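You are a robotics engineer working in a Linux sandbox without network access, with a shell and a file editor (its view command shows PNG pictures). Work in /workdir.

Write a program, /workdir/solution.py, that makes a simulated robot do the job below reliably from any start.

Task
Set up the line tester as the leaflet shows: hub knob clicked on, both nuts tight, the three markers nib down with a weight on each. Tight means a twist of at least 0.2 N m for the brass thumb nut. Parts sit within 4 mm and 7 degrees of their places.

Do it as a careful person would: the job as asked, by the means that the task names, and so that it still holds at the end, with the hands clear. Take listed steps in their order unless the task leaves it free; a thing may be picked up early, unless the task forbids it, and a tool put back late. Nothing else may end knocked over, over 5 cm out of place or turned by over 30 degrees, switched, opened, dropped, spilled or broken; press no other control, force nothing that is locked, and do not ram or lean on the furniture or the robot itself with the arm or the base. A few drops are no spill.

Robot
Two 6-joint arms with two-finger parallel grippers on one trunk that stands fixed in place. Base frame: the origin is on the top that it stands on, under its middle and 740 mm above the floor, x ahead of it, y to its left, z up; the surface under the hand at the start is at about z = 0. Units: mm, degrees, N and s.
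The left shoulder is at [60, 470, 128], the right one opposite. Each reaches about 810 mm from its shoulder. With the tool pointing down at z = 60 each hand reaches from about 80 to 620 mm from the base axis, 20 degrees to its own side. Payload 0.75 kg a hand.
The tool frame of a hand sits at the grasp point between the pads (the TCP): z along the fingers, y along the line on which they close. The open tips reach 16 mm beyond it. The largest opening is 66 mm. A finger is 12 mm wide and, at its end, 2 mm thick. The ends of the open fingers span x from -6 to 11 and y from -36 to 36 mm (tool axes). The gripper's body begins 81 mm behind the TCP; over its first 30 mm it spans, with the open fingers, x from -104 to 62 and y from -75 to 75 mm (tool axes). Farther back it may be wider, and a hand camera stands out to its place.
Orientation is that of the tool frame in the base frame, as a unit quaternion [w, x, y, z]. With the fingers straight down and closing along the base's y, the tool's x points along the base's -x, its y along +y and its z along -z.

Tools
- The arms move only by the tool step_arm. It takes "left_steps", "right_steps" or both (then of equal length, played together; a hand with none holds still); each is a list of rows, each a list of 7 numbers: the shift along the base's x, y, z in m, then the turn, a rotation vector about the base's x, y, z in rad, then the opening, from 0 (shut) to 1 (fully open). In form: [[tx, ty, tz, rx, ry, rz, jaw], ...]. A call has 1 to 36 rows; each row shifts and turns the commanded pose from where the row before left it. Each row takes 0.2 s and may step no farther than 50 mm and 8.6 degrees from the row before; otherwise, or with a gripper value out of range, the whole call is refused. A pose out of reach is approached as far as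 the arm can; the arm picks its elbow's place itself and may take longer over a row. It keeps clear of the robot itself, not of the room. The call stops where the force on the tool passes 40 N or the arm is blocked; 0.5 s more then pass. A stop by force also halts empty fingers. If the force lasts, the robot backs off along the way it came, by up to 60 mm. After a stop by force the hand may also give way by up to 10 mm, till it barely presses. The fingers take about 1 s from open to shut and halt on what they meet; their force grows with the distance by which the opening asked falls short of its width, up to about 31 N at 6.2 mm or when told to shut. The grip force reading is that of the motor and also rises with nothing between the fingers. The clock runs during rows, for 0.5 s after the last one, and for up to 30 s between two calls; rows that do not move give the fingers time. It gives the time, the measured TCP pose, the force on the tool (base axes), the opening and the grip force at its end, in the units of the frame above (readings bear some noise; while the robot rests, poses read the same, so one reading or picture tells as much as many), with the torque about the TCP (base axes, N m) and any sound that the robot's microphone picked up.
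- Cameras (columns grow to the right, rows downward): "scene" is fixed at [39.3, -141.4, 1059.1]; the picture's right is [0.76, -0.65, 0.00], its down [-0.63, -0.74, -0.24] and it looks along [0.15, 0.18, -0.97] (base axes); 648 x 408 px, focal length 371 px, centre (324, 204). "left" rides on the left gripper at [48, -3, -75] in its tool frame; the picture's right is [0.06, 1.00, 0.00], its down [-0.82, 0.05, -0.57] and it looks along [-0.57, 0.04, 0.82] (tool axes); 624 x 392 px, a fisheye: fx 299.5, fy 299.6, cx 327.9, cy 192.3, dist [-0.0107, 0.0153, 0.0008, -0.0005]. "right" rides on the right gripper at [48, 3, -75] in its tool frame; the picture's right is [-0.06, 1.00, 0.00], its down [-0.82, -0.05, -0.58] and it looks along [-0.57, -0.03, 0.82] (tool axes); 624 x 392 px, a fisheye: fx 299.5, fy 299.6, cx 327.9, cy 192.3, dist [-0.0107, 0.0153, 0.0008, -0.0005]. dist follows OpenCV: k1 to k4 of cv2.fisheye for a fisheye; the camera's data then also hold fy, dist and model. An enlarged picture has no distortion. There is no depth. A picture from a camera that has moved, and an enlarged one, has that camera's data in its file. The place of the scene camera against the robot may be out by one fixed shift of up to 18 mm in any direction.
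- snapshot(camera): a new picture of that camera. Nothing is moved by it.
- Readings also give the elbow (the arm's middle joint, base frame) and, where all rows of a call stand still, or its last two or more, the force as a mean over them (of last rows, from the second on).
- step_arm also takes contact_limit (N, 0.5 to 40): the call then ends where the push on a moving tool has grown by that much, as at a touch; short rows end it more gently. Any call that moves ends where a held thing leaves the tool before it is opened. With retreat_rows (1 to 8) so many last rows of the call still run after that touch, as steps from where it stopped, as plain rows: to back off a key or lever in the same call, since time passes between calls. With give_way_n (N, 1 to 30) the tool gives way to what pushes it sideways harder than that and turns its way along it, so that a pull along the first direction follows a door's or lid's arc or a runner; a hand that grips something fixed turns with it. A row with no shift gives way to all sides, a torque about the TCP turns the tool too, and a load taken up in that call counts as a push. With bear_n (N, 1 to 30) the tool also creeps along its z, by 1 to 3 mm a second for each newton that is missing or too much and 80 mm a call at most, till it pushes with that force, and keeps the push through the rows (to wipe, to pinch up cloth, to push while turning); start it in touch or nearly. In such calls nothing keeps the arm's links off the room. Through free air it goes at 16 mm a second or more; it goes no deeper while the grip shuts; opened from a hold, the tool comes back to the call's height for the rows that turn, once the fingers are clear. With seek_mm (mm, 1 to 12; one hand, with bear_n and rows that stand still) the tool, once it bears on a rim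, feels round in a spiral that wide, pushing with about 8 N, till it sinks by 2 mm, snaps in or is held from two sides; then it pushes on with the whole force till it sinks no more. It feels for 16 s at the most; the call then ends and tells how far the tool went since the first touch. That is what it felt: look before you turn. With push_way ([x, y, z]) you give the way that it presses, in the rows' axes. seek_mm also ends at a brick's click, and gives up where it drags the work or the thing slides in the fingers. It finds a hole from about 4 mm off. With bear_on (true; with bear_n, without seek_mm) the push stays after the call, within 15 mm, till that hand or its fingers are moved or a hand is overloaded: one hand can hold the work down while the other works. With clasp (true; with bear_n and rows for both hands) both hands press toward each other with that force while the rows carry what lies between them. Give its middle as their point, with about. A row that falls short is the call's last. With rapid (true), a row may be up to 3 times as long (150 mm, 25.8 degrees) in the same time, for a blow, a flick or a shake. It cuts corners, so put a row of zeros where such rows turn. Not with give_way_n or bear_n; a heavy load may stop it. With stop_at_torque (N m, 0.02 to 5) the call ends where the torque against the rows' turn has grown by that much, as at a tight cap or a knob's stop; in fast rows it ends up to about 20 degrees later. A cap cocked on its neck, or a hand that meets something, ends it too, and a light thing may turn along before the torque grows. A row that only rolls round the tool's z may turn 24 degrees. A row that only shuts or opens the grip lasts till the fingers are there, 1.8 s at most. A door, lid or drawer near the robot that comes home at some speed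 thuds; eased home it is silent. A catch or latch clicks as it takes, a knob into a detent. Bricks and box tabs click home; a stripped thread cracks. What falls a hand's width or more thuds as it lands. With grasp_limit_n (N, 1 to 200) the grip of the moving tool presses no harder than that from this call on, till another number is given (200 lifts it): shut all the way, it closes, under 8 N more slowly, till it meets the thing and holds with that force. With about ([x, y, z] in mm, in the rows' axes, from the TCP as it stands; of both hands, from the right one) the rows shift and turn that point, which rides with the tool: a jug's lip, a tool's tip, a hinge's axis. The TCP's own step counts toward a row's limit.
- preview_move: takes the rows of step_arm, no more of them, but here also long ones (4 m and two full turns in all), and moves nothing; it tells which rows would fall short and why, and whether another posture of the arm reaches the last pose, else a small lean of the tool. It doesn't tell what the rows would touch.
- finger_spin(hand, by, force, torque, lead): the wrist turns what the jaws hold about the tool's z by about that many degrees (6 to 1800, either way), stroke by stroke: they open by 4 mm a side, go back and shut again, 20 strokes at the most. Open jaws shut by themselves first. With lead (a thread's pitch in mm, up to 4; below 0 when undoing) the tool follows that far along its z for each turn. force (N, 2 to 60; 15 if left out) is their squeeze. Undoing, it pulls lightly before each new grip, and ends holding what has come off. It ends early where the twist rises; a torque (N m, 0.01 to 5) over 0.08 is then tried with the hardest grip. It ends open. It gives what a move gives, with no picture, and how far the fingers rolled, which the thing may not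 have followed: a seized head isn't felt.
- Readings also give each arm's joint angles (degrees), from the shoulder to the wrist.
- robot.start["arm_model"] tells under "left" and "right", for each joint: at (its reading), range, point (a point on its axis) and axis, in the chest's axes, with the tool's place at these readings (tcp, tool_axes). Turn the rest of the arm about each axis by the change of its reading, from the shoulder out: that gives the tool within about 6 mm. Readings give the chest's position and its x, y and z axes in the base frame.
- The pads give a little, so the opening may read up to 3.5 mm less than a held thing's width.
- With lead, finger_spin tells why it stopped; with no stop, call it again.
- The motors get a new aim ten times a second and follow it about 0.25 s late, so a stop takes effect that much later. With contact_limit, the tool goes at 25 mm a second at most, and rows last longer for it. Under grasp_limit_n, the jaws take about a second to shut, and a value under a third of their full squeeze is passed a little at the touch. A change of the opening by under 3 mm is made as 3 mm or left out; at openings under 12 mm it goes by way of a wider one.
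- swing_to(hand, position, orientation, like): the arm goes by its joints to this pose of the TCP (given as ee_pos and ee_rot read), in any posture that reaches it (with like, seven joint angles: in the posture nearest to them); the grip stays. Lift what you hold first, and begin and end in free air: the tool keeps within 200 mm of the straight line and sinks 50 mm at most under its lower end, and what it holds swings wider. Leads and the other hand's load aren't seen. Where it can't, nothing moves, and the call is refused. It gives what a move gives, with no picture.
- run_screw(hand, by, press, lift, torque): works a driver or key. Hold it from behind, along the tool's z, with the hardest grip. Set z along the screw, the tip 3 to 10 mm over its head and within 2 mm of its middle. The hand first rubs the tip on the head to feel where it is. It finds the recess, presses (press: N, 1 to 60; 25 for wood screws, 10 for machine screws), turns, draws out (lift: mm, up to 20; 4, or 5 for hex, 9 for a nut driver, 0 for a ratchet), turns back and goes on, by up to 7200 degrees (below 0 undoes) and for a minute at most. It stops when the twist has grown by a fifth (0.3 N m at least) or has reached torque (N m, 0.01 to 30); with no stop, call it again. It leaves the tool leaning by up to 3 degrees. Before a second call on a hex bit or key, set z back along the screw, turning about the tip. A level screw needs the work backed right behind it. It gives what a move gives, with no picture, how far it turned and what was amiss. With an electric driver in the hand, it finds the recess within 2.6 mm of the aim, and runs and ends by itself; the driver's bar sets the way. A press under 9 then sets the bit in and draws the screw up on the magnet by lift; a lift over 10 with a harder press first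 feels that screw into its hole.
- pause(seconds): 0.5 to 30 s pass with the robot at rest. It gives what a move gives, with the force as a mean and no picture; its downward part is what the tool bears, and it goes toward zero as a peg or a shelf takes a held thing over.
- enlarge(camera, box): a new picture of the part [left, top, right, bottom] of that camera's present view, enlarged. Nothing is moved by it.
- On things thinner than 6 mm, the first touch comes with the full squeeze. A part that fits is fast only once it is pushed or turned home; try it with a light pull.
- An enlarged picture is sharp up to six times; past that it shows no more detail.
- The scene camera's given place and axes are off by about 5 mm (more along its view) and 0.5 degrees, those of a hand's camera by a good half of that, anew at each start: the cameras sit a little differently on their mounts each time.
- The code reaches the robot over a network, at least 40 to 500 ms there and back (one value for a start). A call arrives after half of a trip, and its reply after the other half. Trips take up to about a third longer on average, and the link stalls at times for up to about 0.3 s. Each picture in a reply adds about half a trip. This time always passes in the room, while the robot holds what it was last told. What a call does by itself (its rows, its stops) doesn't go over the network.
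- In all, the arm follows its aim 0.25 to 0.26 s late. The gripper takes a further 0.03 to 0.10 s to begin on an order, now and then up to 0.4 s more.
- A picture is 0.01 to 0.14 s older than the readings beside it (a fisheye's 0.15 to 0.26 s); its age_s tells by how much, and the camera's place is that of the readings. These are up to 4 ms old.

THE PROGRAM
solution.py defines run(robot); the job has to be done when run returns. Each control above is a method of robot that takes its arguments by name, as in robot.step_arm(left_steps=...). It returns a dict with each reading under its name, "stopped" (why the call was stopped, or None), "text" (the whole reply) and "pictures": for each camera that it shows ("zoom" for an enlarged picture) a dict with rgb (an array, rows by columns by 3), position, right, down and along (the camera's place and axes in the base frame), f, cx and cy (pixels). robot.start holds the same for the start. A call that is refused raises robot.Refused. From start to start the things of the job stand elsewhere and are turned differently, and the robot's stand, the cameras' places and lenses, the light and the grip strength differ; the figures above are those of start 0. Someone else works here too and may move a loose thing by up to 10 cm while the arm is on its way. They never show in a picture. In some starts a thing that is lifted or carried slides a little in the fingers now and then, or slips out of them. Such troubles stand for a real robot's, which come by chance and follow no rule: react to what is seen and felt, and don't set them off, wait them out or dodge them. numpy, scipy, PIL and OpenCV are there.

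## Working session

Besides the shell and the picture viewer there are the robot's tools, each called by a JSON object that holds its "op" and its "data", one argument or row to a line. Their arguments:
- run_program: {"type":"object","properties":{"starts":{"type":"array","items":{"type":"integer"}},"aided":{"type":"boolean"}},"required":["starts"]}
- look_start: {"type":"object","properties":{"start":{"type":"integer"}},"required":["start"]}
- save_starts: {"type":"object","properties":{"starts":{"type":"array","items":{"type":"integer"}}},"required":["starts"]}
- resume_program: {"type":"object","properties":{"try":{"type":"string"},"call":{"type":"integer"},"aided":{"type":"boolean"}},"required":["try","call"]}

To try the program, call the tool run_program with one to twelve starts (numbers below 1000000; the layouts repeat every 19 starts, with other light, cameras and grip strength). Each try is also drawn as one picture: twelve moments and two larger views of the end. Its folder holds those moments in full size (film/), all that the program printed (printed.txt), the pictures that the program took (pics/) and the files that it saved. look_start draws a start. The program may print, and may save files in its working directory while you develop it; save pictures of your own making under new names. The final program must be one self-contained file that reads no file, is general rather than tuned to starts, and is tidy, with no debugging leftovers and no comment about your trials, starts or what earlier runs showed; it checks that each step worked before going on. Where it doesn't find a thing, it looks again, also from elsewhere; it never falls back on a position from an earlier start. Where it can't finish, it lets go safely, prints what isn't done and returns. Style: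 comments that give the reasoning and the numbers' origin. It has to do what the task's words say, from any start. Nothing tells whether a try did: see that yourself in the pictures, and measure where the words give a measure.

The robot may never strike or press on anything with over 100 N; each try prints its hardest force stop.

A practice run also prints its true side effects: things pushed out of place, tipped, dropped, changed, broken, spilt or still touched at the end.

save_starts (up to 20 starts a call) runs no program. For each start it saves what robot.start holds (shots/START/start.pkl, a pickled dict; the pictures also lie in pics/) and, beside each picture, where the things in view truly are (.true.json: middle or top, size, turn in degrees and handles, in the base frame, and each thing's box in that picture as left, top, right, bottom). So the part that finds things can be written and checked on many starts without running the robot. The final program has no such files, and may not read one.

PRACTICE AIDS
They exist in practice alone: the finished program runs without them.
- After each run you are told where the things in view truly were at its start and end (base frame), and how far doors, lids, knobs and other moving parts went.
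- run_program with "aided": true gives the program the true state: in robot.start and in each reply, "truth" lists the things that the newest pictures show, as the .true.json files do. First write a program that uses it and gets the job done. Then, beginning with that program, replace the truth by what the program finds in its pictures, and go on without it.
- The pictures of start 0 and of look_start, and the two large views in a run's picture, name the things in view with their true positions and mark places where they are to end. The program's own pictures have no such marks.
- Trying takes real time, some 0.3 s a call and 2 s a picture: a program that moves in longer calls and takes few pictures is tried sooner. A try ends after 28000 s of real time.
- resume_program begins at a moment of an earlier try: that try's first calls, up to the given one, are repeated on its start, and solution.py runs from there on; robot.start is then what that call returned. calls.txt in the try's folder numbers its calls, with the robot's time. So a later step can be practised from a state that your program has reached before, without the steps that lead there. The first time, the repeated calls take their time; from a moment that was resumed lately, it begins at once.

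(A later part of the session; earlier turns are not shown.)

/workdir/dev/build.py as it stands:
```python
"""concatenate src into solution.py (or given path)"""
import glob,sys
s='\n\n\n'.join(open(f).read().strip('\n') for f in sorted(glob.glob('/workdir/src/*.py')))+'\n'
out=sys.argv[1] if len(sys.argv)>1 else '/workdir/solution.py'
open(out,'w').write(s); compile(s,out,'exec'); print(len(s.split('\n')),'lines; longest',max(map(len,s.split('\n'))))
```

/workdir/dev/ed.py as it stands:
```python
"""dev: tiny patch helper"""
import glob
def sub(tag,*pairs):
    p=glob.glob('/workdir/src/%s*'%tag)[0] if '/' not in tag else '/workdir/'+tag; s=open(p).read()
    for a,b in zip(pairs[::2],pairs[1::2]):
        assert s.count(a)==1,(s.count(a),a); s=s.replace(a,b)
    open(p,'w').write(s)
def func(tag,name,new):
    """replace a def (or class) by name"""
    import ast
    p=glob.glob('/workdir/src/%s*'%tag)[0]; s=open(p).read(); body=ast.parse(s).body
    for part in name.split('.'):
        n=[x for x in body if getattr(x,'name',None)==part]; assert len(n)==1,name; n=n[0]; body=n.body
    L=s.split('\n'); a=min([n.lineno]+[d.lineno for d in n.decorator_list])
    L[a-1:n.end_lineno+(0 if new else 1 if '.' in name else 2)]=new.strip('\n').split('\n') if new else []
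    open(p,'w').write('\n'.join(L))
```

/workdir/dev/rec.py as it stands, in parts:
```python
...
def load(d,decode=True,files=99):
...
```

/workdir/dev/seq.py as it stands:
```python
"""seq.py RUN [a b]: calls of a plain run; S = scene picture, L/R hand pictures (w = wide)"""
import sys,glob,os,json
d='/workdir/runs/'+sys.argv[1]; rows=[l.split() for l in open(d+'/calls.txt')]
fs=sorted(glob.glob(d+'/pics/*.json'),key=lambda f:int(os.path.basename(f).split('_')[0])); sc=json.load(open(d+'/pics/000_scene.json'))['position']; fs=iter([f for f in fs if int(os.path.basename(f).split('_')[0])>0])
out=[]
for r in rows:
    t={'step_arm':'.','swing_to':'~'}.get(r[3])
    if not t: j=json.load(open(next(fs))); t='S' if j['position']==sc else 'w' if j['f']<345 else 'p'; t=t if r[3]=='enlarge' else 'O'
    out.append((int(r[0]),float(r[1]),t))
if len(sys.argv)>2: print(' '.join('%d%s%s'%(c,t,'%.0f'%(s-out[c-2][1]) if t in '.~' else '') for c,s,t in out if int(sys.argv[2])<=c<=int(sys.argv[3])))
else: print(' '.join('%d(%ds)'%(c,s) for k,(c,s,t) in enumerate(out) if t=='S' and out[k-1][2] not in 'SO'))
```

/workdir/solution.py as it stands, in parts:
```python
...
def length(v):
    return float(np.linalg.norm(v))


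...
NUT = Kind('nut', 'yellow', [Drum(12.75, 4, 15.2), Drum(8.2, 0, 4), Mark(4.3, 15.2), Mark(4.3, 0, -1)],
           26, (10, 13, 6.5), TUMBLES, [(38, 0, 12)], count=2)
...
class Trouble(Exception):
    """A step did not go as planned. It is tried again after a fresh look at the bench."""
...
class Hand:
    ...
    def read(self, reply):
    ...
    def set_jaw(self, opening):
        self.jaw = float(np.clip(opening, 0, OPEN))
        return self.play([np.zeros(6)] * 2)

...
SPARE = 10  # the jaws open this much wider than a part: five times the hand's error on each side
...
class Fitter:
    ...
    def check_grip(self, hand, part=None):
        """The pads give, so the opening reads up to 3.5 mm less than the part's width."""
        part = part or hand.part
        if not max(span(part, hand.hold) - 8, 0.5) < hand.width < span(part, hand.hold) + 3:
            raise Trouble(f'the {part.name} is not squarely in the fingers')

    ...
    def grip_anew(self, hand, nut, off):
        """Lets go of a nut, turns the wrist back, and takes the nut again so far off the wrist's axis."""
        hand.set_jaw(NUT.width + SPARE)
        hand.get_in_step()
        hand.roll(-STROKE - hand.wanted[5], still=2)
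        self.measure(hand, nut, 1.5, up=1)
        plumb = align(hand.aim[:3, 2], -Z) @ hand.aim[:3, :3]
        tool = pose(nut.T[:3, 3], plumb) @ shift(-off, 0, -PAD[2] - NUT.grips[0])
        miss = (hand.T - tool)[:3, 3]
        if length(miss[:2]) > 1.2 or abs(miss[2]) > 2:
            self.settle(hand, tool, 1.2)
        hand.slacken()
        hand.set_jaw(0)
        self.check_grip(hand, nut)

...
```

```bash
cd /workdir && cat src/80_run.py; cat src/45_hand.py
```

```text
# ---------------------------------------------------------------------------
# The job.
# ---------------------------------------------------------------------------

ATTEMPTS = 8
# How far a weight may lean off, round by round: the task's 4 mm, less a margin as long as that can be had.
LEANS = (3.2, 3.2, 3.2, 3.3, 3.4, 3.6, 4)


class Step:
    """One line of the leaflet: a kind of part, its seat, the height at which it meets what takes it, and that."""

    def __init__(self, kind, y, z, mouth, host=None, fall=0):
        self.kind, self.y, self.z, self.depth, self.host, self.part = kind, y, z, mouth - z, host, None
        self.short = {KNOB: 3, NUT: THREAD}.get(kind, 0)  # by so much it stays off its seat till pressed or turned
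        self.fall = fall  # by so much it is let slide down by itself


def sits(part, seat, short=0):
    """Whether a part is on its seat, or up to so much short of it.

    Its post or hole centres it better than a picture tells: beside them it would be 12 mm off or
    more. A knob or nut gets the benefit of the doubt, since pulling at it would lift the tester.
    Only a bush can hold a marker upright, and only a marker a weight at that height.
    """
    doubt = 3 if part.kind is WEIGHT else 2 if part.kind in MARKERS.values() else 1.6 if short else 1
    miss = (part.T - seat)[:3, 3]
    return (length(miss[:2]) < 6.5 * doubt and -4 * doubt < miss[2] < short + 3.2 * min(doubt, 2)
            and angle(part.T[:3, 2], Z) < 5.5 * DEG * doubt)


def lean(part, seat):
    """How far a part's middle is off the axis of its seat."""
    return length(apply(inv(seat), part.centre)[:2])


class Job:
    def __init__(self, robot):
        self.bench = Bench(robot)
        self.fitter = Fitter(self.bench)
        self.mishaps = (Trouble, robot.Refused)
        self.steps = []

    def begin(self):
        self.bench.look_for_tester()
        self.bench.survey()
        self.steps = self.leaflet()

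    def leaflet(self):
        """Each marker goes into the hole beside the dot of its colour.

        The thin ring jams if it is pushed down its spindle, and a push on a marker tips the turntable.
        """
        colours = max(itertools.permutations(MARKERS),
                      key=lambda order: sum(self.bench.dots[pair] for pair in zip(HOLES, order)))
        turntable, bridge = Step(TURNTABLE, 0, 29, SPINDLE_TOP), Step(BRIDGE, 0, 79, POST_TOP)
        bushes = [Step(BUSH, y, 79, 91, bridge) for y in HOLES]
        markers = [Step(MARKERS[colour], bush.y, 39, 107, bush, fall=5) for colour, bush in zip(colours, bushes)]
        return [Step(RING, 0, PLATE_TOP, SPINDLE_TOP, fall=11), turntable, Step(CARD, 0, 37, 59, turntable),
                Step(KNOB, 0, 39, 59, turntable), *(Step(SLEEVE, y, PLATE_TOP, POST_TOP) for y in POSTS), bridge,
                *(Step(NUT, y, 91, POST_TOP) for y in POSTS), *bushes, *markers,
                *(Step(WEIGHT, marker.y, 162, 177, marker, fall=5) for marker in markers)]

    def seat(self, step):
        return self.bench.plate.T @ shift(0, step.y, step.z)

    def fetch(self, part, seat, rise):
        """Gets a part into a hand that can put it on its seat, by way of other places if need be."""
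        fitter, planner = self.fitter, self.fitter.planner
        if part.kind is CARD:
            cost, *leg = planner.card_leg(part, seat)
            if cost == np.inf:
                raise Trouble('no way to take the card')
            fitter.pick_card(leg[0], part, *leg[1:])
            return leg[0]
        for _ in range(6):
            # Where there is no way with room to spare, the fingertips may brush what the part lies on.
            legs = (planner.first_leg(part, seat, rise, slack) for slack in (0, 2, 4))
            cost, *leg = next((leg for leg in legs if leg[0] < np.inf), [np.inf])
            if cost == np.inf:
                break
            hand, hold, tool, place = leg
            part.T = tool @ hold
            if part.kind is TURNTABLE:  # once held it fills the picture, so the arm is located at its goal beforehand
                fitter.go_to(hand, shift(z=60) @ fitter.tool_for(hand, part, place, hold, rise))
                self.bench.locate(hand)
            fitter.pick(hand, part, tool)
            if place is seat:
                return hand
            fitter.put(hand, place)
            fitter.let_go(hand)
        raise Trouble(f'no way to take the {part.name}')

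    def mount(self, step):
        bench, fitter, seat = self.bench, self.fitter, self.seat(step)
        loose = [part for part in bench.parts if part.kind is step.kind and not part.mounted]
        if not loose:
            raise Trouble(f'no {step.kind.name} is to be seen')
        part = min(loose, key=lambda part: length(part.centre - seat[:3, 3]))
        hand, height = None, step.short + step.fall
        if not sits(part, seat, step.short):
            hand = self.fetch(part, seat, step.depth + 20)
            if step.kind is CARD:
                fitter.put_card(hand, seat)
            else:
                fitter.put(hand, seat @ shift(z=height), step.depth - height, step.host and step.host.part)
        elif step.kind is NUT or step.kind is WEIGHT and lean(part, seat) > LEANS[0]:
            hand, tool = fitter.best_hand(part, holds(step.kind))
            fitter.grip(hand, part, tool)
            height = (part.T - seat)[2, 3]
            if step.kind is WEIGHT:
                fitter.straighten(hand, (part.T - seat)[:3, 3] * (X + Y))
        if step.kind is NUT:
            fitter.tighten(hand, seat, height)
        if hand and hand.part:
            fitter.let_go(hand, np.clip((hand.T @ hand.hold - seat)[2, 3], 0, step.fall))
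        if step.kind is KNOB:
            fitter.press_home(part)
        if step.short:  # pressing and twisting may shift the plate
            bench.follow_plate()
        if not sits(part, self.seat(step)):
            raise Trouble(f'the {part.name} does not sit in its place')
        step.part, part.mounted, part.T = part, True, self.seat(step)

    def shows_on_seat(self, step, part):
        """Looks closely for a part on its seat, or on the way down to it. A weight may lean with its marker."""
        seat = self.seat(step)
        if step.kind is not WEIGHT:
            return self.bench.confirm(part, [shift(z=rise) @ seat for rise in np.arange(0, step.short + 1, 3)])

        def leaning(foot):  # about the middle of the bush, 69 mm below
            return pose(foot, align(Z, foot - seat[:3, 3] + 69 * Z))
        guesses = [seat] + [leaning(apply(seat, (x, y, 0))) for x in range(-18, 19, 4) for y in (-6, -2, 2, 6)]
        if not self.bench.confirm(part, guesses, [other.part for other in self.steps if other.kind in (BRIDGE, BUSH)]):
            return False
        part.T = leaning(part.T[:3, 3])
        step.host.part.T = part.T @ shift(z=step.host.z - step.z)
        return True

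    def free_hands(self):
        for hand in sorted(self.bench.hands, key=lambda hand: -hand.T[2, 3]):
            self.fitter.free(hand)

    def recover(self, step):
        """Frees the hands, and finds out anew how things stand."""
        bench = self.bench
        self.fitter.planner.failed += [hand.aim for hand in bench.hands]
        self.free_hands()
        bench.follow_plate()
        # A part that was let go or let fall over its seat may well be on it.
        part = step.kind.at(self.seat(step))
        bench.parts = [other for other in bench.parts if other.kind is not step.kind or other.mounted
                       or length((other.centre - part.centre)[:2]) > 30]
        if bench.missing(step.kind) and self.shows_on_seat(step, part):
            bench.parts.append(part)
        else:
            bench.survey()

    def insist(self, action, remedy):
        for attempt in range(ATTEMPTS):
            try:
                if attempt:
                    remedy()
                return action()
            except self.mishaps as mishap:
                print(f'Trouble: {mishap}.')
        raise Trouble(f'{ATTEMPTS} attempts have failed')

    def review(self, within):
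        """A weight in its place proves all that is under it. One that is farther off is due again."""
        self.bench.follow_plate()
        for step in self.steps:
            if step.kind is WEIGHT and step.part:
                if not self.shows_on_seat(step, step.part) or lean(step.part, self.seat(step)) > within:
                    step.part.mounted, step.part = False, None

    def work(self):
        self.insist(self.begin, self.free_hands)
        for within in LEANS:
            for step in self.steps:
                if not step.part:
                    self.insist(functools.partial(self.mount, step), functools.partial(self.recover, step))
            self.insist(functools.partial(self.review, within), self.free_hands)
            if all(step.part for step in self.steps):
                break


def run(robot):
    job = Job(robot)
    try:
        job.work()
    except Trouble as trouble:
        print(f'Giving up: {trouble}.')
    finally:
        for hand in job.bench.hands * 2:  # twice, in case one hand is in the other's way
            with contextlib.suppress(*job.mishaps):
                job.fitter.free(hand)
    undone = [step.kind.name for step in job.steps if not step.part] if job.steps else ['the whole job']
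    print(f'Not done: {", ".join(undone)}.' if undone else 'The line tester is set up.')
# ---------------------------------------------------------------------------
# The hand: its shape, its moves and its camera.
# ---------------------------------------------------------------------------

OPEN = 66.0
# Sections through a finger, measured with the other hand's camera: z, the span of x, and the
# inner and outer face counted from half the opening.
FINGER = np.array([(15.6, -1.5, 8.5, 0, 1.7), (-4.4, -8.7, 11.8, 0.5, 12.2), (-38, -20, 17, 3, 21),
                   (-50, -27, 27, 3, 23), (-78, -19, 19, 3, 23)])
# The fingers' rail, its drive, the two cameras and the wrist.
PALM = [Box((-20, -75, -108), (20, 75, -80)), Box((0, -30, -108), (38, 30, -80)),
        Box((43, -13, -95), (63, 13, -70)), Box((-104, -22, -140), (-55, 22, -92)),
        Box((-33, -33, -230), (33, 33, -108))]
PAD = np.array([2.5, 0, 9])  # where on the pads a part's axis is to lie
TIP = np.array([3.3, 0, 15.8])  # the end of the shut fingers
AHEAD = np.array([0, -0.36, 1])  # in a hand camera's axes, the middle of the band that the fingers leave free


class Trouble(Exception):
    """A step did not go as planned. It is tried again after a fresh look at the bench."""


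class NoWay(Trouble):
    """Raised before anything has moved."""


@functools.lru_cache(None)
def gripper(opening):
    """The gripper as solids, to tell what it hides."""
    sections = [[(x, opening / 2 + y, z) for x in (x0 - 1, x1 + 1) for y in (y0 - 0.5, y1 + 1)]
                for z, x0, x1, y0, y1 in FINGER + [1, 0, 0, 0, 0]]
    fingers = [Hull(np.array(a + b) * [1, side, 1]) for a, b in zip(sections, sections[1:]) for side in (-1, 1)]
    return Body(fingers + [PALM[0], *PALM[3:]])


@functools.lru_cache(None)
def gripper_skin(opening):
    """Points on the gripper, and the room that each wants: none at the tips, 7 mm at the palm."""
    points = []
    for z in (15.6, 12, 8, 4, 0, -4.4, -10, -16, -23, -30, -38, -44, -50, -60, -70):
        x0, x1, y0, y1 = (np.interp(-z, -FINGER[:, 0], FINGER[:, k]) for k in range(1, 5))
        points += [(x, side * (opening / 2 + y), z) for x in np.linspace(x0, x1, 3 if z > 0 else 5)
                   for y in (y0, y1) for side in (-1, 1)]
    for box in PALM:
        grid = np.array(list(itertools.product(*(np.linspace(a, b, int((b - a) / 22) + 2)
                                                 for a, b in zip(box.low, box.high)))))
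        points += grid[box.distance(grid) > -1].tolist()
    points = np.array(points)
    return points, np.interp(-points[:, 2], (-16, 10, 80), (0, 1, 7))


def eased(count):
    return (1 - np.cos(np.arange(1, count + 1) * np.pi / count)) / 2


def droop(q):
    """How far the arm's own weight turns each joint past its command (command against reading)."""
    forearm = q[1] + q[2]
    return DEG * np.array([0, 0.8 * np.sin(q[1] + 0.2) + 0.5 * np.sin(forearm) + 0.1, 0.4 * np.sin(forearm),
                           -0.7 * np.sin(forearm) * np.sin(q[3]) * np.sin(q[4]),
                           0.7 * (np.cos(forearm) * np.sin(q[4]) + np.sin(forearm) * np.cos(q[3]) * np.cos(q[4])), 0])


class Hand:
    """One arm. q is what its joints read, and T where its tool then truly is."""

    DRAG = np.array([0.18, 0.6, 0.28, 0.2, 0.2, 0.2]) * DEG  # friction stops a joint this far short
    REST = np.array([0, -18, 92, 0, 100, 0]) * DEG  # folded up beside the board, the tool 300 mm high
    LEVEL = np.array([0, -25, 135, 0, -25, 0]) * DEG  # the same with the wrist bent up, for the card

    def __init__(self, robot, side):
        self.robot, self.side = robot, side
        self.kinematics = Kinematics(robot.start, side)
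        self.calibration = Calibration(self.kinematics)
        self.q = self.kinematics.from_reading(robot.start[side + '_joint angles'])
        self.snaps = 0  # how often a push fit was heard to go home
        self.read(robot.start)
        picture = robot.start['pictures'][side]
        self.lens = Lens(picture)
        self.mount = self.given_mount = inv(self.kinematics.forward(self.q)) @ View(picture).T
        self.jaw, self.trim = OPEN, np.zeros(6)
        self.part = self.hold = None  # what is in the fingers, and its pose in the tool's frame
        self.source = self.taken_at = None  # its pose and the tool's when it was picked up
        self.lose_track()

    @property
    def T(self):
        return self.calibration.true_pose(self.q)

    @property
    def aim(self):
        return self.calibration.true_pose(self.wanted)

    def read(self, reply):
        axes = Rotation.from_quat(np.roll(reply[self.side + '_ee_rot'], -1)).as_matrix()
        q = self.kinematics.inverse(pose(reply[self.side + '_ee_pos'], axes),
                                    self.kinematics.from_reading(reply[self.side + '_joint angles']))
        self.q = self.q if q is None else q
        self.width = reply[self.side + '_grip_width']
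        self.twist = -np.dot(reply[self.side + '_ft_torque'], axes[:, 2])
        self.snaps += bool(re.search('heard.*(snap|click)', reply.get('text', '')))
        return reply

    def lose_track(self):
        """After a stop or a move of the robot's own, its command is known only from the readings."""
        self.wanted, self.heading, self.in_step = self.q, np.zeros(6), False
        self.command = self.kinematics.forward(self.q - droop(self.q))

    def swing_to(self, q):
        """Rows are relative; this is the one call that sets the command outright."""
        command = self.kinematics.forward(q - droop(q))
        try:
            self.read(self.robot.swing_to(
                hand=self.side, position=command[:3, 3].tolist(), like=self.kinematics.to_reading(q),
                orientation=np.roll(Rotation.from_matrix(command[:3, :3]).as_quat(), 1).tolist()))
        except self.robot.Refused:
            return False
        self.lose_track()
        if length(self.q - q) < 5 * DEG:
            self.wanted, self.command, self.in_step = q, command, True
        return self.in_step

    def get_in_step(self):
        """If this is refused, the estimate is still good to a few mm, which the next approach takes up."""
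        return self.in_step or self.swing_to(self.wanted)

    def play(self, rows, **options):
        for k in range(0, len(rows), 36):
            steps = [[*map(float, row), self.jaw / OPEN] for row in rows[k:k + 36]]
            reply = self.read(self.robot.step_arm(**{self.side + '_steps': steps}, **options))
            if reply['stopped'] or 'out of reach' in reply['text']:
                self.lose_track()
                if 'torque grew' in reply['text']:
                    break
                if self.part and 'left the tool' in reply['text']:
                    self.part.T, self.part = self.T @ self.hold, None
                raise Trouble(f'the {self.side} arm stopped: {reply["stopped"] or "out of reach"}')
        return reply

    def follow(self, postures, still=1):
        """Goes through the postures, one a row, with the command set ahead by droop and friction."""
        rows = []
        for q in postures:
            self.heading = np.clip(self.heading + (q - self.wanted) / (0.1 * DEG), -1, 1)
            command = self.kinematics.forward(q - droop(q) + self.heading * self.DRAG + self.trim)
            step = difference(command, self.command)
            count = int(max(length(step[:3]) / 48, length(step[3:]) / (8.4 * DEG))) + 1
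            rows += [step * [1e-3, 1e-3, 1e-3, 1, 1, 1] / count] * count
            self.wanted, self.command = q, command
        return self.play(rows + [np.zeros(6)] * still)

    def swing(self, a, b, pace=22):
        """Postures from a to b, on average about pace mm apart at the hand, slow at both ends."""
        span = length((b - a) * [450, 450, 350, 200, 200, 220])
        return [a + (b - a) * share for share in eased(int(span / pace) + 2)] if span > 0.5 else []

    def joints_for(self, T, near=None):
        q = self.calibration.joints_for(T, self.wanted if near is None else near)
        if self.kinematics.room(q) < -3:
            raise Trouble(f'a pose is out of the {self.side} arm\'s reach')
        return q

    def glide(self, T, pace=8, still=1):
        """Moves the tool straight to T."""
        start = self.aim
        step = difference(T, start)
        count = int((length(step[:3]) + 150 * length(step[3:])) / pace) + 2
        return self.follow([self.joints_for(between(start, T, share)) for share in eased(count)], still)

    def approach(self, T, run_up=12):
        """Comes down to T from run_up mm above it, and returns by how much the tool missed it.

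        A joint with friction ends in the same place only if it comes from the same side. So each
        gets a short run-up in the sense in which it is to go on, and what it misses by is added
        to its command from then on.
        """
        q = self.joints_for(T)
        run = q - self.joints_for(shift(z=run_up) @ T, q)
        run = np.where(run < 0, -1, 1) * np.maximum(np.abs(run), 0.4 * DEG)
        self.follow(self.swing(self.wanted, q - run, 14) + [q - run * rest for rest in (1, 0.6, 0.3, 0.1, 0)], 2)
        # Only part of it: the encoders count in steps of 0.09 degrees, which is 0.7 mm at the hand.
        self.trim = np.clip(self.trim + 0.6 * (q - self.q), -2 * DEG, 2 * DEG)
        return difference(self.T, T)

    def slacken(self):
        """Takes the allowance for friction out of the command, so that the arm follows what it holds."""
        self.heading = np.zeros(6)
        self.follow([self.wanted], 0)

    def roll(self, turn, pace=23, still=0, **options):
        """Turns the last joint alone, pace degrees a row. Returns whether it got there before a twist stopped it."""
        count, axis = int(abs(turn) / DEG / pace) + 1, self.command[:3, 2]
        self.command, self.wanted = self.command @ pose(axes=rz(turn)), self.wanted + turn * np.eye(6)[5]
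        rows = [np.r_[0, 0, 0, axis * turn / count]] * count + [np.zeros(6)] * still
        return not self.play(rows, **options)['stopped']

    def set_jaw(self, opening):
        self.jaw = float(np.clip(opening, 0, OPEN))
        return self.play([np.zeros(6)] * 2)

    def body(self):
        return gripper(round(self.width)).at(self.T)

    def links(self):
        """The upper arm and the forearm, as generous drums."""
        joints = [self.kinematics.shoulder, *self.kinematics.chain(self.q)[:2]]
        return [LINK.at(pose(a, align(Z, b - a))) for a, b in zip(joints, joints[1:])]

    def skin(self, q, opening):
        """Points on the gripper and in the forearm at a posture, and the room that each wants."""
        T = self.calibration.true_pose(q)
        points, room = gripper_skin(round(opening))
        forearm = np.linspace(self.kinematics.chain(q)[0], apply(T, -HAND * Z), 9)
        return np.vstack([apply(T, points), forearm]), np.r_[room, np.full(9, 50)]

    def look(self, point, radius):
        """A picture of so many mm round a point."""
        local = apply(inv(self.T @ self.mount), point)
        return self.picture(local, np.clip(radius / max(local[2], 1), 0.17, 0.95))

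    def picture(self, direction, half):
        view = View(self.robot.enlarge(camera=self.side, box=self.lens.box(direction, half))['pictures']['zoom'])
        q = self.kinematics.inverse(view.T @ inv(self.given_mount), self.q)
        self.q = self.q if q is None else q
        self.calibration.move_to(self.q)
        return self.place(view)

    def place(self, view):
        view.T = self.T @ self.mount
        if self.part:
            self.part.T = self.T @ self.hold
        view.screens = [self.body()]
        return view

    def find_own_fingers(self):
        """The camera sits some mm off its given place; the fingertips' outline tells where."""
        sights = []
        for opening in (20, OPEN):
            self.set_jaw(opening)
            view = self.look(apply(self.T, 10 * Z), 52)
            view.T = self.given_mount
            near, far = (np.array([x, self.width / 2 - 0.16, 15.6]) for x in (8.5, -1.5))
            outer = near + 1.7 * Y
            outline = [(near, far), (near, outer), (far, far + (-7.2, 2, -20)), (outer, outer + (3.3, 10.5, -20))]
            edges = [line(a * (1, side, 1), b * (1, side, 1), 1.2) for a, b in outline for side in (-1, 1)]
            sights.append((view, *map(np.vstack, zip(*edges))))
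        fits = []
        for offset in itertools.product((-2.5, 0, 2.5), (-2.5, 0, 2.5), (-2, 2)):
            start = pose(self.given_mount[:3, :3] @ offset)
            fit = Fit([(v, apply(start, p), t) for v, p, t in sights], any_way(3, 0.1), self.given_mount[:3, 3], 7)
            fits.append((fit.share, fit.motion @ start))
        share, motion = max(fits, key=lambda entry: entry[0])
        if share > 0.7:
            self.mount = inv(motion) @ self.given_mount
        return share > 0.7


LINK = Body([Drum(55, -40, 340, seen=False)])
```

```bash
cd /workdir && ls runs/033_start57 | head; python3 dev/seq.py 033_start57 720 850 | cut -c1-220
```

```text
calls.txt
film
film.png
pics
printed.txt
solution.py
720.4 721p 722.1 723.2 724.5 725.1 726.4 727p 728.3 729.1 730.1 731.5 732.1 733.4 734p 735.3 736.3 737.1 738.1 739.5 740.1 741.4 742p 743.3 744.3 745.1 746.1 747.5 748.1 749.4 750p 751.3 752.1 753.2 754.8 755.7 756.2 757
```

```bash
cd /workdir && python3 dev/seq.py 033_start57 690 900 | fold -w 200; sed -n 800,815p runs/033_start57/calls.txt; cat runs/033_start57/printed.txt | head -40; cat dev/pics.py
```

```text
690.7 691w 692p 693.3 694.2 695.3 696.1 697.2 698p 699.4 700w 701p 702.3 703.3 704.2 705.2 706.3 707.2 708.2 709.1 710.3 711.1 712.4 713p 714.3 715.3 716.1 717.2 718.5 719.1 720.4 721p 722.1 723.2 724
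.5 725.1 726.4 727p 728.3 729.1 730.1 731.5 732.1 733.4 734p 735.3 736.3 737.1 738.1 739.5 740.1 741.4 742p 743.3 744.3 745.1 746.1 747.5 748.1 749.4 750p 751.3 752.1 753.2 754.8 755.7 756.2 757.4 758
p 759.3 760.1 761.1 762.3 763.1 764~1 765.2 766p 767.3 768.2 769.3 770.1 771.1 772.1 773.1 774.1 775.1 776.1 777.1 778.1 779.1 780.2 781p 782.8 783.3 784S 785.11 786.6 787w 788p 789.3 790.3 791.3 792.
2 793.1 794.3 795p 796.9 797.4 798w 799p 800.4 801.3 802.3 803.3 804.2 805.1 806.3 807.1 808.4 809p 810.3 811.1 812.1 813.1 814.2 815.8 816.2 817S 818.8 819w 820p 821.6 822w 823p 824.8 825.1 826w 827p
 828.5 829w 830p 831.3 832.3 833.2 834.1 835.3 836.1 837.4 838p 839.3 840.3 841.3 842.1 843.2 844.5 845.1 846.4 847p 848.1 849.2 850.5 851.1 852.4 853p 854.1 855.2 856.5 857.1 858.4 859p 860.1 861.1 8
62.5 863.1 864.4 865p 866.3 867.1 868.2 869.5 870.1 871.4 872p 873.3 874.1 875.2 876.8 877.2 878.2 879~1 880.3 881p 882.3 883.3 884.3 885.1 886.1 887.1 888.1 889.1 890.1 891.1 892.1 893.1 894.1 895.3 
896p 897.8 898.2 899S 900.11
800 1774.4 s step_arm
801 1777.0 s step_arm
802 1779.7 s step_arm
803 1782.4 s step_arm
804 1784.2 s step_arm
805 1785.5 s step_arm
806 1788.7 s step_arm
807 1790.0 s step_arm
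808 1794.2 s step_arm
809 1794.5 s enlarge
810 1797.6 s step_arm
811 1798.7 s step_arm
812 1800.1 s step_arm
813 1801.4 s step_arm
814 1803.9 s step_arm
815 1812.0 s step_arm
Trouble: the right arm stopped: stopped in row 16 (right hand): the held thing left the tool; the commanded pose is now the measured one.
Trouble: the sleeve does not go down onto its place.
Trouble: the left arm stopped: stopped in row 9 (left hand): the held thing left the tool; the commanded pose is now the measured one.
A nut is tight: the wrist read 0.33 N m.
Trouble: the nut is not squarely in the fingers.
A nut is tight: the wrist read 0.33 N m.
The line tester is set up.
"""pics.py RUN cols scale calls...: montage of the pictures taken at these calls of a plain run"""
import sys,glob,os,cv2,numpy as np,json
d='/workdir/runs/'+sys.argv[1]; cols=int(sys.argv[2]); sc=float(sys.argv[3])
calls=[int(l.split()[0]) for l in open(d+'/calls.txt') if l.split()[3] in('enlarge','snapshot')]
fs=sorted(glob.glob(d+'/pics/*.png'),key=lambda f:int(os.path.basename(f).split('_')[0])); fs=[f for f in fs if int(os.path.basename(f).split('_')[0])>0]
print(len(calls),len(fs)); m=dict(zip(calls,fs)); ims=[]
for c in map(int,sys.argv[4:]):
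    im=cv2.imread(m[c]); im=np.clip(255*(im/np.percentile(im,99.5))**.7,0,255).astype(np.uint8); o=np.zeros((624,648,3),np.uint8); o[:im.shape[0],:im.shape[1]]=im[:624,:648]
    o=cv2.resize(o,None,fx=sc,fy=sc,interpolation=cv2.INTER_AREA); cv2.putText(o,str(c),(4,16),0,.6,(0,255,255),1); ims.append(o); j=json.load(open(m[c][:-3]+'json')); print(c,os.path.basename(m[c]),j['position'],j['along'])
while len(ims)%cols: ims.append(0*ims[0])
cv2.imwrite('/workdir/tmp/m.png',np.vstack([np.hstack(ims[k:k+cols]) for k in range(0,len(ims),cols)]))
```

```bash
cd /workdir && python3 dev/pics.py 033_start57 4 0.55 713 721 727 734 742 750 758 766 781 795 799 809
```

```text
503 503
713 768_zoom.png [399.6, -119.2, 184.5] [-0.476, -0.3062, -0.8244]
721 776_zoom.png [400.6, -116.9, 191.8] [-0.4709, -0.3249, -0.8203]
727 782_zoom.png [400.9, -116.3, 191.1] [-0.4724, -0.3241, -0.8196]
734 790_zoom.png [399.9, -116.3, 189.9] [-0.4701, -0.328, -0.8193]
742 798_zoom.png [398.4, -117.5, 185.4] [-0.4752, -0.3276, -0.8166]
750 806_zoom.png [396.3, -118.0, 182.6] [-0.4739, -0.335, -0.8144]
758 814_zoom.png [393.8, -118.8, 185.3] [-0.4694, -0.3323, -0.8181]
766 822_zoom.png [390.4, -120.4, 184.1] [-0.4644, -0.3346, -0.82]
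781 838_zoom.png [390.8, -128.5, 214.8] [-0.507, -0.2742, -0.8171]
795 852_zoom.png [249.9, 216.1, 139.3] [-0.5435, 0.1409, -0.8275]
799 856_zoom.png [337.4, 102.6, 223.0] [0.387, -0.4033, -0.8292]
809 867_zoom.png [392.5, 55.0, 181.7] [-0.2335, 0.521, -0.821]
```

View /workdir/tmp/m.png

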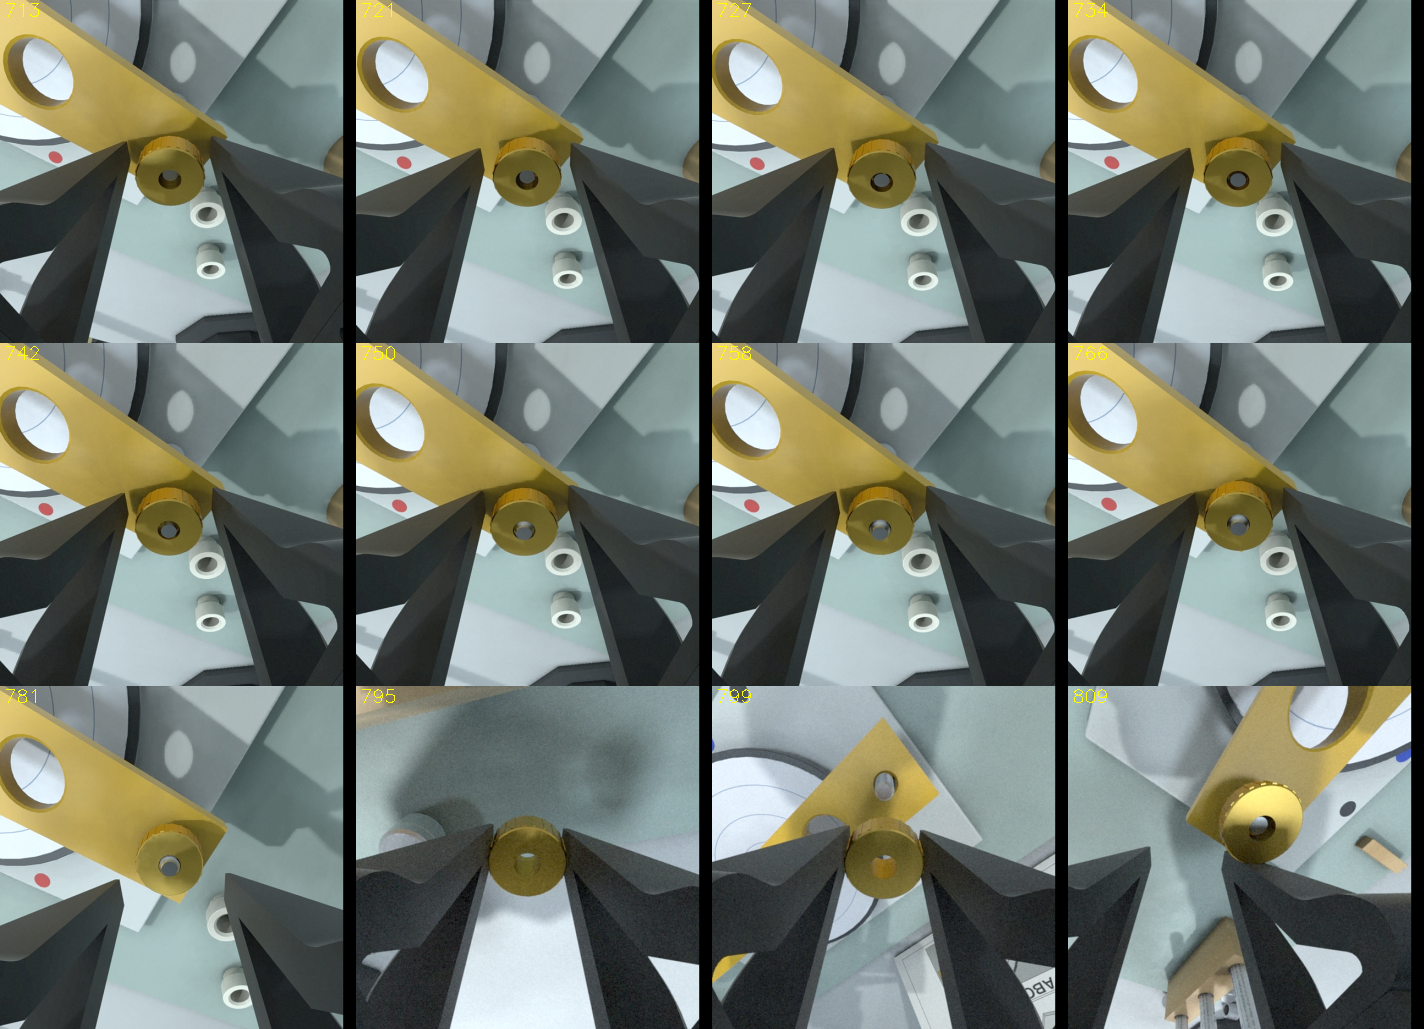

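```bash
cd /workdir && cat > tmp/tcp.py <<'E'
import sys,glob,os,numpy as np,json
d='/workdir/runs/'+sys.argv[1]
calls=[int(l.split()[0]) for l in open(d+'/calls.txt') if l.split()[3] in('enlarge','snapshot')]
fs=sorted(glob.glob(d+'/pics/*.png'),key=lambda f:int(os.path.basename(f).split('_')[0])); fs=[f for f in fs if int(os.path.basename(f).split('_')[0])>0]
m=dict(zip(calls,fs))
for c in calls:
    if int(sys.argv[2])<=c<=int(sys.argv[3]):
        j=json.load(open(m[c][:-3]+'json'))
        if j['position'][2]>900: continue
        R=np.array([j['right'],j['down'],j['along']]).T
        out=[]
        for side,s in (('L',1),('R',-1)):
            M=np.array([[.06*s,1,0],[-.82,.05*s,-.57],[-.57,.035*s,.82]]).T
            Rt=R@M.T; p=np.array(j['position'])-Rt@np.array([48,-3*s,-75])
            out.append((side,p.round(1),Rt[:,2].round(2),round(float(np.degrees(np.arctan2(Rt[1,0],Rt[0,0]))))))
        print(c,out[0 if sys.argv[4]=='L' else 1])
E
python3 tmp/tcp.py 033_start57 698 782 R; python3 tmp/tcp.py 033_start57 786 900 L
```

```text
698 ('R', array([ 477.9, -196.9,   57.8]), array([ 0.01, -0.05, -1.  ]), -138)
700 ('R', array([ 371.1, -129.4,  146.8]), array([ 0.03, -0.02, -1.  ]), -123)
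701 ('R', array([ 371.1, -129.4,  146.8]), array([ 0.03, -0.02, -1.  ]), -123)
713 ('R', array([ 359.5, -145. ,  109.3]), array([ 0.02, -0.02, -1.  ]), 34)
721 ('R', array([ 361. , -144.4,  117. ]), array([ 0.03, -0.04, -1.  ]), 34)
727 ('R', array([ 361.2, -143.8,  116.3]), array([ 0.02, -0.04, -1.  ]), 34)
734 ('R', array([ 360.3, -144.1,  115.2]), array([ 0.02, -0.04, -1.  ]), 34)
742 ('R', array([ 358.4, -145.3,  110.9]), array([ 0.02, -0.05, -1.  ]), 34)
750 ('R', array([ 356.4, -146.4,  108.3]), array([ 0.02, -0.05, -1.  ]), 35)
758 ('R', array([ 354.3, -147. ,  110.7]), array([ 0.02, -0.04, -1.  ]), 35)
766 ('R', array([ 351.3, -148.8,  109.3]), array([ 0.03, -0.04, -1.  ]), 35)
781 ('R', array([ 348.1, -151.8,  140.2]), array([ 0.02, -0.05, -1.  ]), 28)
787 ('L', array([204.5, 226.1,  57.3]), array([ 0.01,  0.01, -1.  ]), -17)
788 ('L', array([204.5, 226.1,  57.3]), array([ 0.01,  0.01, -1.  ]), -17)
795 ('L', array([204.1, 227.9,  63.9]), array([ 0.01,  0.01, -1.  ]), -17)
798 ('L', array([370. ,  68.7, 147.4]), array([-0.01,  0.01, -1.  ]), 131)
799 ('L', array([370. ,  68.7, 147.4]), array([-0.01,  0.01, -1.  ]), 131)
809 ('L', array([372.8,  98.9, 106.8]), array([ 0.02,  0.01, -1.  ]), -67)
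819 ('L', array([369. ,  64.3, 224. ]), array([-0.  ,  0.01, -1.  ]), 125)
820 ('L', array([369. ,  64.3, 224. ]), array([-0.  ,  0.01, -1.  ]), 125)
822 ('L', array([401.1, 107.5, 206.8]), array([-0.23, -0.35, -0.91]), 55)
823 ('L', array([401.1, 107.5, 206.8]), array([-0.23, -0.35, -0.91]), 55)
826 ('L', array([310.7,  44.8, 207.4]), array([ 0.42,  0.11, -0.9 ]), -165)
827 ('L', array([310.7,  44.8, 207.4]), array([ 0.42,  0.11, -0.9 ]), -165)
829 ('L', array([367.9,  58.7, 150.3]), array([ 0.03,  0.  , -1.  ]), 129)
830 ('L', array([367.9,  58.7, 150.3]), array([ 0.03,  0.  , -1.  ]), 129)
838 ('L', array([369.2,  64. , 110.5]), array([ 0.03,  0.03, -1.  ]), -69)
847 ('L', array([369. ,  63.4, 115.4]), array([ 0.01,  0.01, -1.  ]), -68)
853 ('L', array([368.5,  63.4, 113.6]), array([ 0.01,  0.01, -1.  ]), -68)
859 ('L', array([368.9,  63.1, 112.1]), array([ 0.  ,  0.02, -1.  ]), -68)
865 ('L', array([368.8,  63.7, 110. ]), array([ 0.  ,  0.01, -1.  ]), -68)
872 ('L', array([366.7,  63.9, 108.5]), array([ 0.  ,  0.01, -1.  ]), -69)
881 ('L', array([365.2,  64.4, 109. ]), array([-0.01,  0.02, -1.  ]), -69)
896 ('L', array([364. ,  66. , 141.3]), array([ 0.  ,  0.02, -1.  ]), -75)
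```

View /workdir/runs/033_start57/film.png

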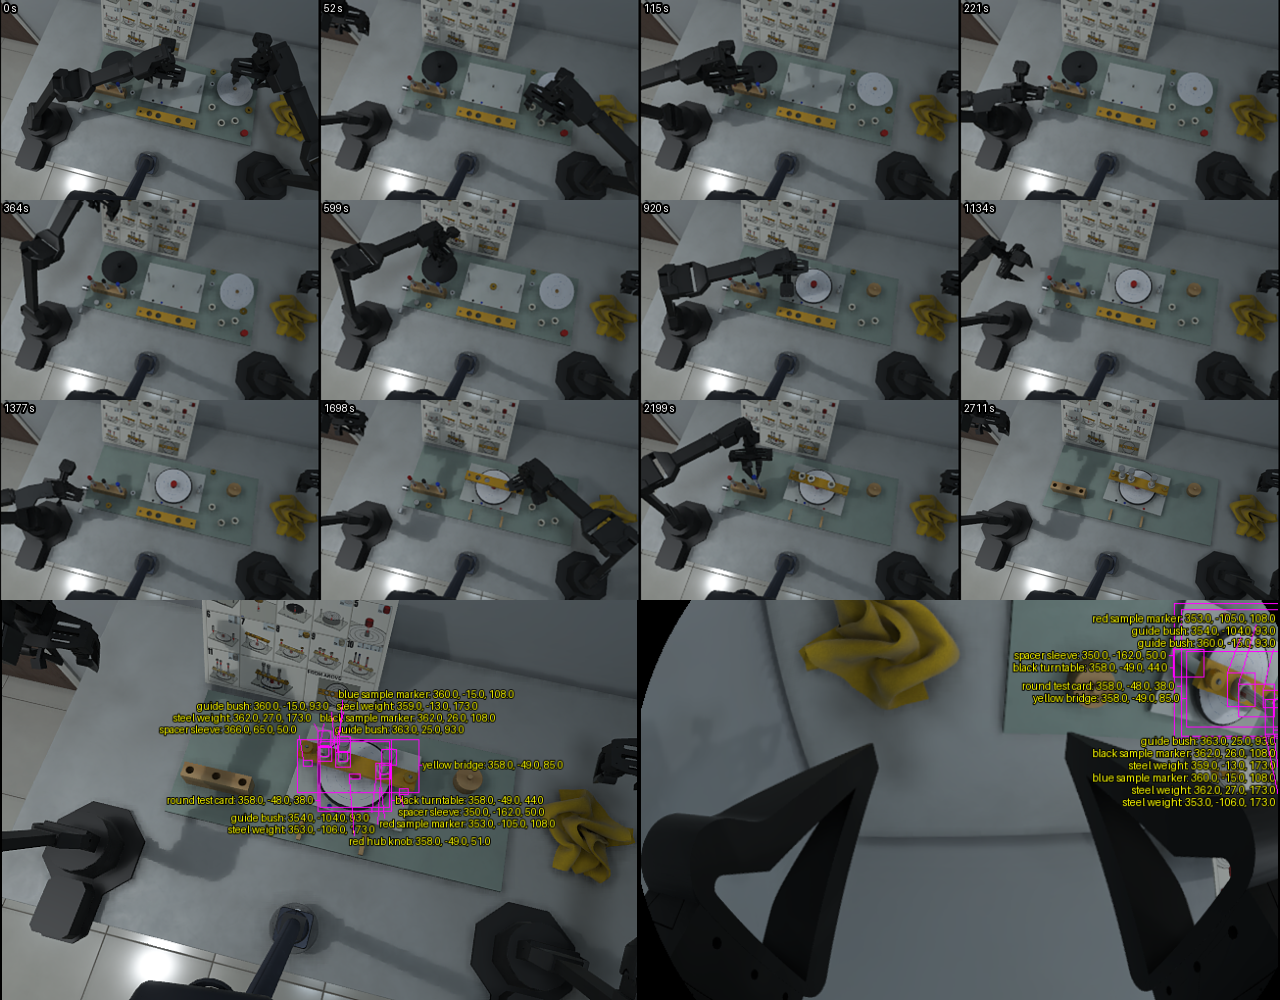

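```bash
cd /workdir && cat > tmp/p.py <<'E'
from ed import *
sub('70','''so far off the wrist's axis."""
        hand.set_jaw(NUT.width + SPARE)
''','''so far off the wrist's axis."""
        self.check_grip(hand, nut)
        hand.set_jaw(NUT.width + SPARE)
''','''        miss = (hand.T - tool)[:3, 3]
        if length(miss[:2]) > 1.2 or abs(miss[2]) > 2:
''','''        miss = (hand.T - tool)[:3, 3]
        if length(miss[:2]) > 7:
            raise Trouble('the nut is no longer between the fingers')
        if length(miss[:2]) > 1.2 or abs(miss[2]) > 2:
''')
E
dev/py tmp/p.py && dev/py dev/build.py && diff solution.py runs/033_start57/solution.py; grep -n "^SPARE" solution.py; python3 -c "import ast;ast.parse(open('solution.py').read())"
```

```text
2374 lines; longest 120
2004d2003
<         self.check_grip(hand, nut)
2012,2013d2010
<         if length(miss[:2]) > 7:
<             raise Trouble('the nut is no longer between the fingers')
1606:SPARE = 10  # the jaws open this much wider than a part: five times the hand's error on each side
```

{"op": "run_program", "data": {
  "starts": [42,44,45,46]
}}

```text
start 42: the program ran to its end; ended at 1584 s after 701 calls; force stops 0; side effects: none; picture: runs/034_start42/film.png
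truly, at the start (base frame, mm): bearing ring middle [324.0, -126.0, 13.0], turned 124.0 degrees; black turntable middle [398.0, 427.0, 24.0], turned 169.0 degrees; round test card middle [409.0, -200.0, 40.0], turned -90.0 degrees; spacer sleeve middle [292.0, 228.0, 38.0], turned -5.0 degrees; spacer sleeve middle [448.0, -91.0, 38.0], turned 150.0 degrees; yellow bridge middle [209.0, 70.0, 25.0], turned -90.0 degrees; guide bush middle [199.0, -226.0, 23.0], turned 124.0 degrees; black sample marker middle [268.0, 345.0, 82.0], turned -90.0 degrees; steel weight middle [199.0, 416.0, 20.0], turned 77.0 degrees; guide bush middle [216.0, -130.0, 23.0], turned 22.0 degrees; blue sample marker middle [268.0, 286.0, 82.0], turned -90.0 degrees; steel weight middle [204.0, 277.0, 20.0], turned 98.0 degrees; guide bush middle [300.0, -380.0, 14.0], turned 124.0 degrees; red sample marker middle [268.0, 405.0, 82.0], turned -90.0 degrees; steel weight middle [313.0, 270.0, 20.0], turned 17.0 degrees; red hub knob middle [196.0, -288.0, 21.0], turned -122.0 degrees
truly, at the end (base frame, mm): bearing ring middle [356.0, 70.0, 25.0], turned -175.0 degrees; black turntable middle [356.0, 70.0, 44.0], turned 109.0 degrees; round test card middle [357.0, 69.0, 38.0], turned -129.0 degrees; spacer sleeve middle [356.0, 184.0, 50.0], turned -35.0 degrees; spacer sleeve middle [356.0, -44.0, 50.0], turned 149.0 degrees; yellow bridge middle [356.0, 69.0, 85.0], turned -90.0 degrees; guide bush middle [356.0, 14.0, 93.0], turned -70.0 degrees; black sample marker middle [355.0, 144.0, 108.0], turned -118.0 degrees; steel weight middle [354.0, 144.0, 173.0], turned 31.0 degrees; guide bush middle [356.0, 103.0, 93.0], turned 173.0 degrees; blue sample marker middle [355.0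, 103.0, 108.0], turned 138.0 degrees; steel weight middle [357.0, 12.0, 173.0], turned -52.0 degrees; guide bush middle [355.0, 143.0, 93.0], turned 44.0 degrees; red sample marker middle [356.0, 13.0, 108.0], turned 72.0 degrees; steel weight middle [354.0, 101.0, 173.0], turned -28.0 degrees; red hub knob middle [356.0, 70.0, 51.0], turned 118.0 degrees
A nut is tight: the wrist read 0.32 N m.
A nut is tight: the wrist read 0.31 N m.
The line tester is set up.

start 44: the program ran to its end; ended at 1777 s after 849 calls; force stops 0; side effects: none; picture: runs/034_start44/film.png
truly, at the start (base frame, mm): bearing ring middle [307.0, -301.0, 13.0], turned -11.0 degrees; black turntable middle [397.0, 398.0, 24.0], turned 81.0 degrees; round test card middle [409.0, -200.0, 40.0], turned -90.0 degrees; spacer sleeve middle [295.0, -120.0, 38.0], turned 89.0 degrees; spacer sleeve middle [532.0, -76.0, 10.0], turned 92.0 degrees; yellow bridge middle [209.0, 70.0, 25.0], turned -90.0 degrees; guide bush middle [553.0, -1.0, 14.0], turned 76.0 degrees; black sample marker middle [268.0, 345.0, 82.0], turned -90.0 degrees; steel weight middle [203.0, 356.0, 20.0], turned 158.0 degrees; guide bush middle [214.0, -162.0, 23.0], turned -90.0 degrees; blue sample marker middle [268.0, 285.0, 82.0], turned -90.0 degrees; steel weight middle [195.0, 296.0, 20.0], turned -25.0 degrees; guide bush middle [217.0, -229.0, 23.0], turned 11.0 degrees; red sample marker middle [268.0, 405.0, 82.0], turned -90.0 degrees; steel weight middle [278.0, 234.0, 20.0], turned 1.0 degrees; red hub knob middle [356.0, -287.0, 21.0], turned 3.0 degrees
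truly, at the end (base frame, mm): bearing ring middle [357.0, 70.0, 25.0], turned 66.0 degrees; black turntable middle [357.0, 70.0, 44.0], turned 37.0 degrees; round test card middle [358.0, 70.0, 38.0], turned -89.0 degrees; spacer sleeve middle [358.0, -43.0, 50.0], turned -98.0 degrees; spacer sleeve middle [356.0, 185.0, 50.0], turned -134.0 degrees; yellow bridge middle [357.0, 71.0, 85.0], turned -89.0 degrees; guide bush middle [357.0, 106.0, 93.0], turned -150.0 degrees; black sample marker middle [357.0, 146.0, 108.0], turned -146.0 degrees; steel weight middle [357.0, 149.0, 173.0], turned 99.0 degrees; guide bush middle [358.0, 16.0, 93.0], turned -136.0 degrees; blue sample marker middle [357.0, 105.0, 108.0], turned 120.0 degrees; steel weight middle [360.0, 15.0, 173.0], turned 156.0 degrees; guide bush middle [357.0, 146.0, 93.0], turned 15.0 degrees; red sample marker middle [359.0, 16.0, 108.0], turned 73.0 degrees; steel weight middle [357.0, 104.0, 173.0], turned 17.0 degrees; red hub knob middle [357.0, 70.0, 51.0], turned 140.0 degrees
Trouble: the left arm stopped: stopped in row 6 (left hand): the held thing left the tool; the commanded pose is now the measured one.
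A nut is tight: the wrist read 0.32 N m.
A nut is tight: the wrist read 0.31 N m.
The line tester is set up.

start 45: the program ran to its end; ended at 2514 s after 1450 calls; force stops 0; side effects: none; picture: runs/034_start45/film.png
truly, at the start (base frame, mm): 
truly, at the end (base frame, mm): 
Trouble: the card is not where it was.
Trouble: the right arm stopped: stopped in row 8 (right hand): the arm was blocked (upper arm on something outside); the commanded pose is now the measured one.
Trouble: no card is to be seen.
Trouble: the right arm stopped: stopped in row 3 (right hand): the arm was blocked (upper arm on something outside); the commanded pose is now the measured one.
Trouble: no card is to be seen.
Trouble: no card is to be seen.
Trouble: no card is to be seen.
Trouble: no card is to be seen.
Giving up: 8 attempts have failed.
Not done: card, hub knob, sleeve, sleeve, bridge, nut, nut, bush, bush, bush, blue marker, red marker, black marker, weight, weight, weight.

start 46: the program ran to its end; ended at 2611 s after 1190 calls; force stops 0; side effects: none; picture: runs/034_start46/film.png
truly, at the start (base frame, mm): black turntable middle [401.0, 340.0, 24.0], turned -90.0 degrees; round test card middle [409.0, -200.0, 40.0], turned -90.0 degrees; spacer sleeve middle [336.0, -94.0, 38.0], turned -175.0 degrees; spacer sleeve middle [266.0, -256.0, 38.0], turned -112.0 degrees; yellow bridge middle [209.0, 70.0, 25.0], turned -90.0 degrees; guide bush middle [216.0, -222.0, 23.0], turned -77.0 degrees; black sample marker middle [268.0, 345.0, 82.0], turned -90.0 degrees; steel weight middle [199.0, 319.0, 20.0], turned -8.0 degrees; guide bush middle [216.0, -140.0, 23.0], turned 71.0 degrees; blue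 sample marker middle [268.0, 285.0, 82.0], turned -90.0 degrees; steel weight middle [357.0, 476.0, 12.0], turned 175.0 degrees; guide bush middle [344.0, -361.0, 14.0], turned -106.0 degrees; red sample marker middle [268.0, 405.0, 82.0], turned -90.0 degrees; steel weight middle [200.0, 477.0, 12.0], turned 169.0 degrees; red hub knob middle [214.0, -275.0, 21.0], turned -90.0 degrees; brass thumb nut middle [314.0, -219.0, 17.0], turned -44.0 degrees
truly, at the end (base frame, mm): black turntable middle [358.0, 70.0, 44.0], turned -151.0 degrees; round test card middle [358.0, 70.0, 38.0], turned -90.0 degrees; spacer sleeve middle [359.0, -44.0, 50.0], turned -19.0 degrees; spacer sleeve middle [356.0, 185.0, 50.0], turned 152.0 degrees; yellow bridge middle [357.0, 71.0, 85.0], turned -90.0 degrees; guide bush middle [358.0, 17.0, 93.0], turned 104.0 degrees; black sample marker middle [356.0, 145.0, 108.0], turned 137.0 degrees; steel weight middle [359.0, 105.0, 173.0], turned -129.0 degrees; guide bush middle [357.0, 106.0, 93.0], turned -122.0 degrees; blue sample marker middle [358.0, 106.0, 108.0], turned 109.0 degrees; steel weight middle [356.0, 17.0, 173.0], turned 59.0 degrees; guide bush middle [356.0, 145.0, 93.0], turned -16.0 degrees; red sample marker middle [357.0, 17.0, 108.0], turned -12.0 degrees; steel weight middle [355.0, 144.0, 173.0], turned -56.0 degrees; red hub knob middle [358.0, 70.0, 51.0], turned -75.0 degrees; brass thumb nut middle [359.0, -43.0, 98.0], turned -41.0 degrees
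Trouble: a pose is out of the right arm's reach.
Trouble: the sleeve sits too far askew in the fingers.
Trouble: the sleeve sits too far askew in the fingers.
A nut is tight: the wrist read 0.31 N m.
A nut is tight: the wrist read 0.32 N m.
The line tester is set up.
```

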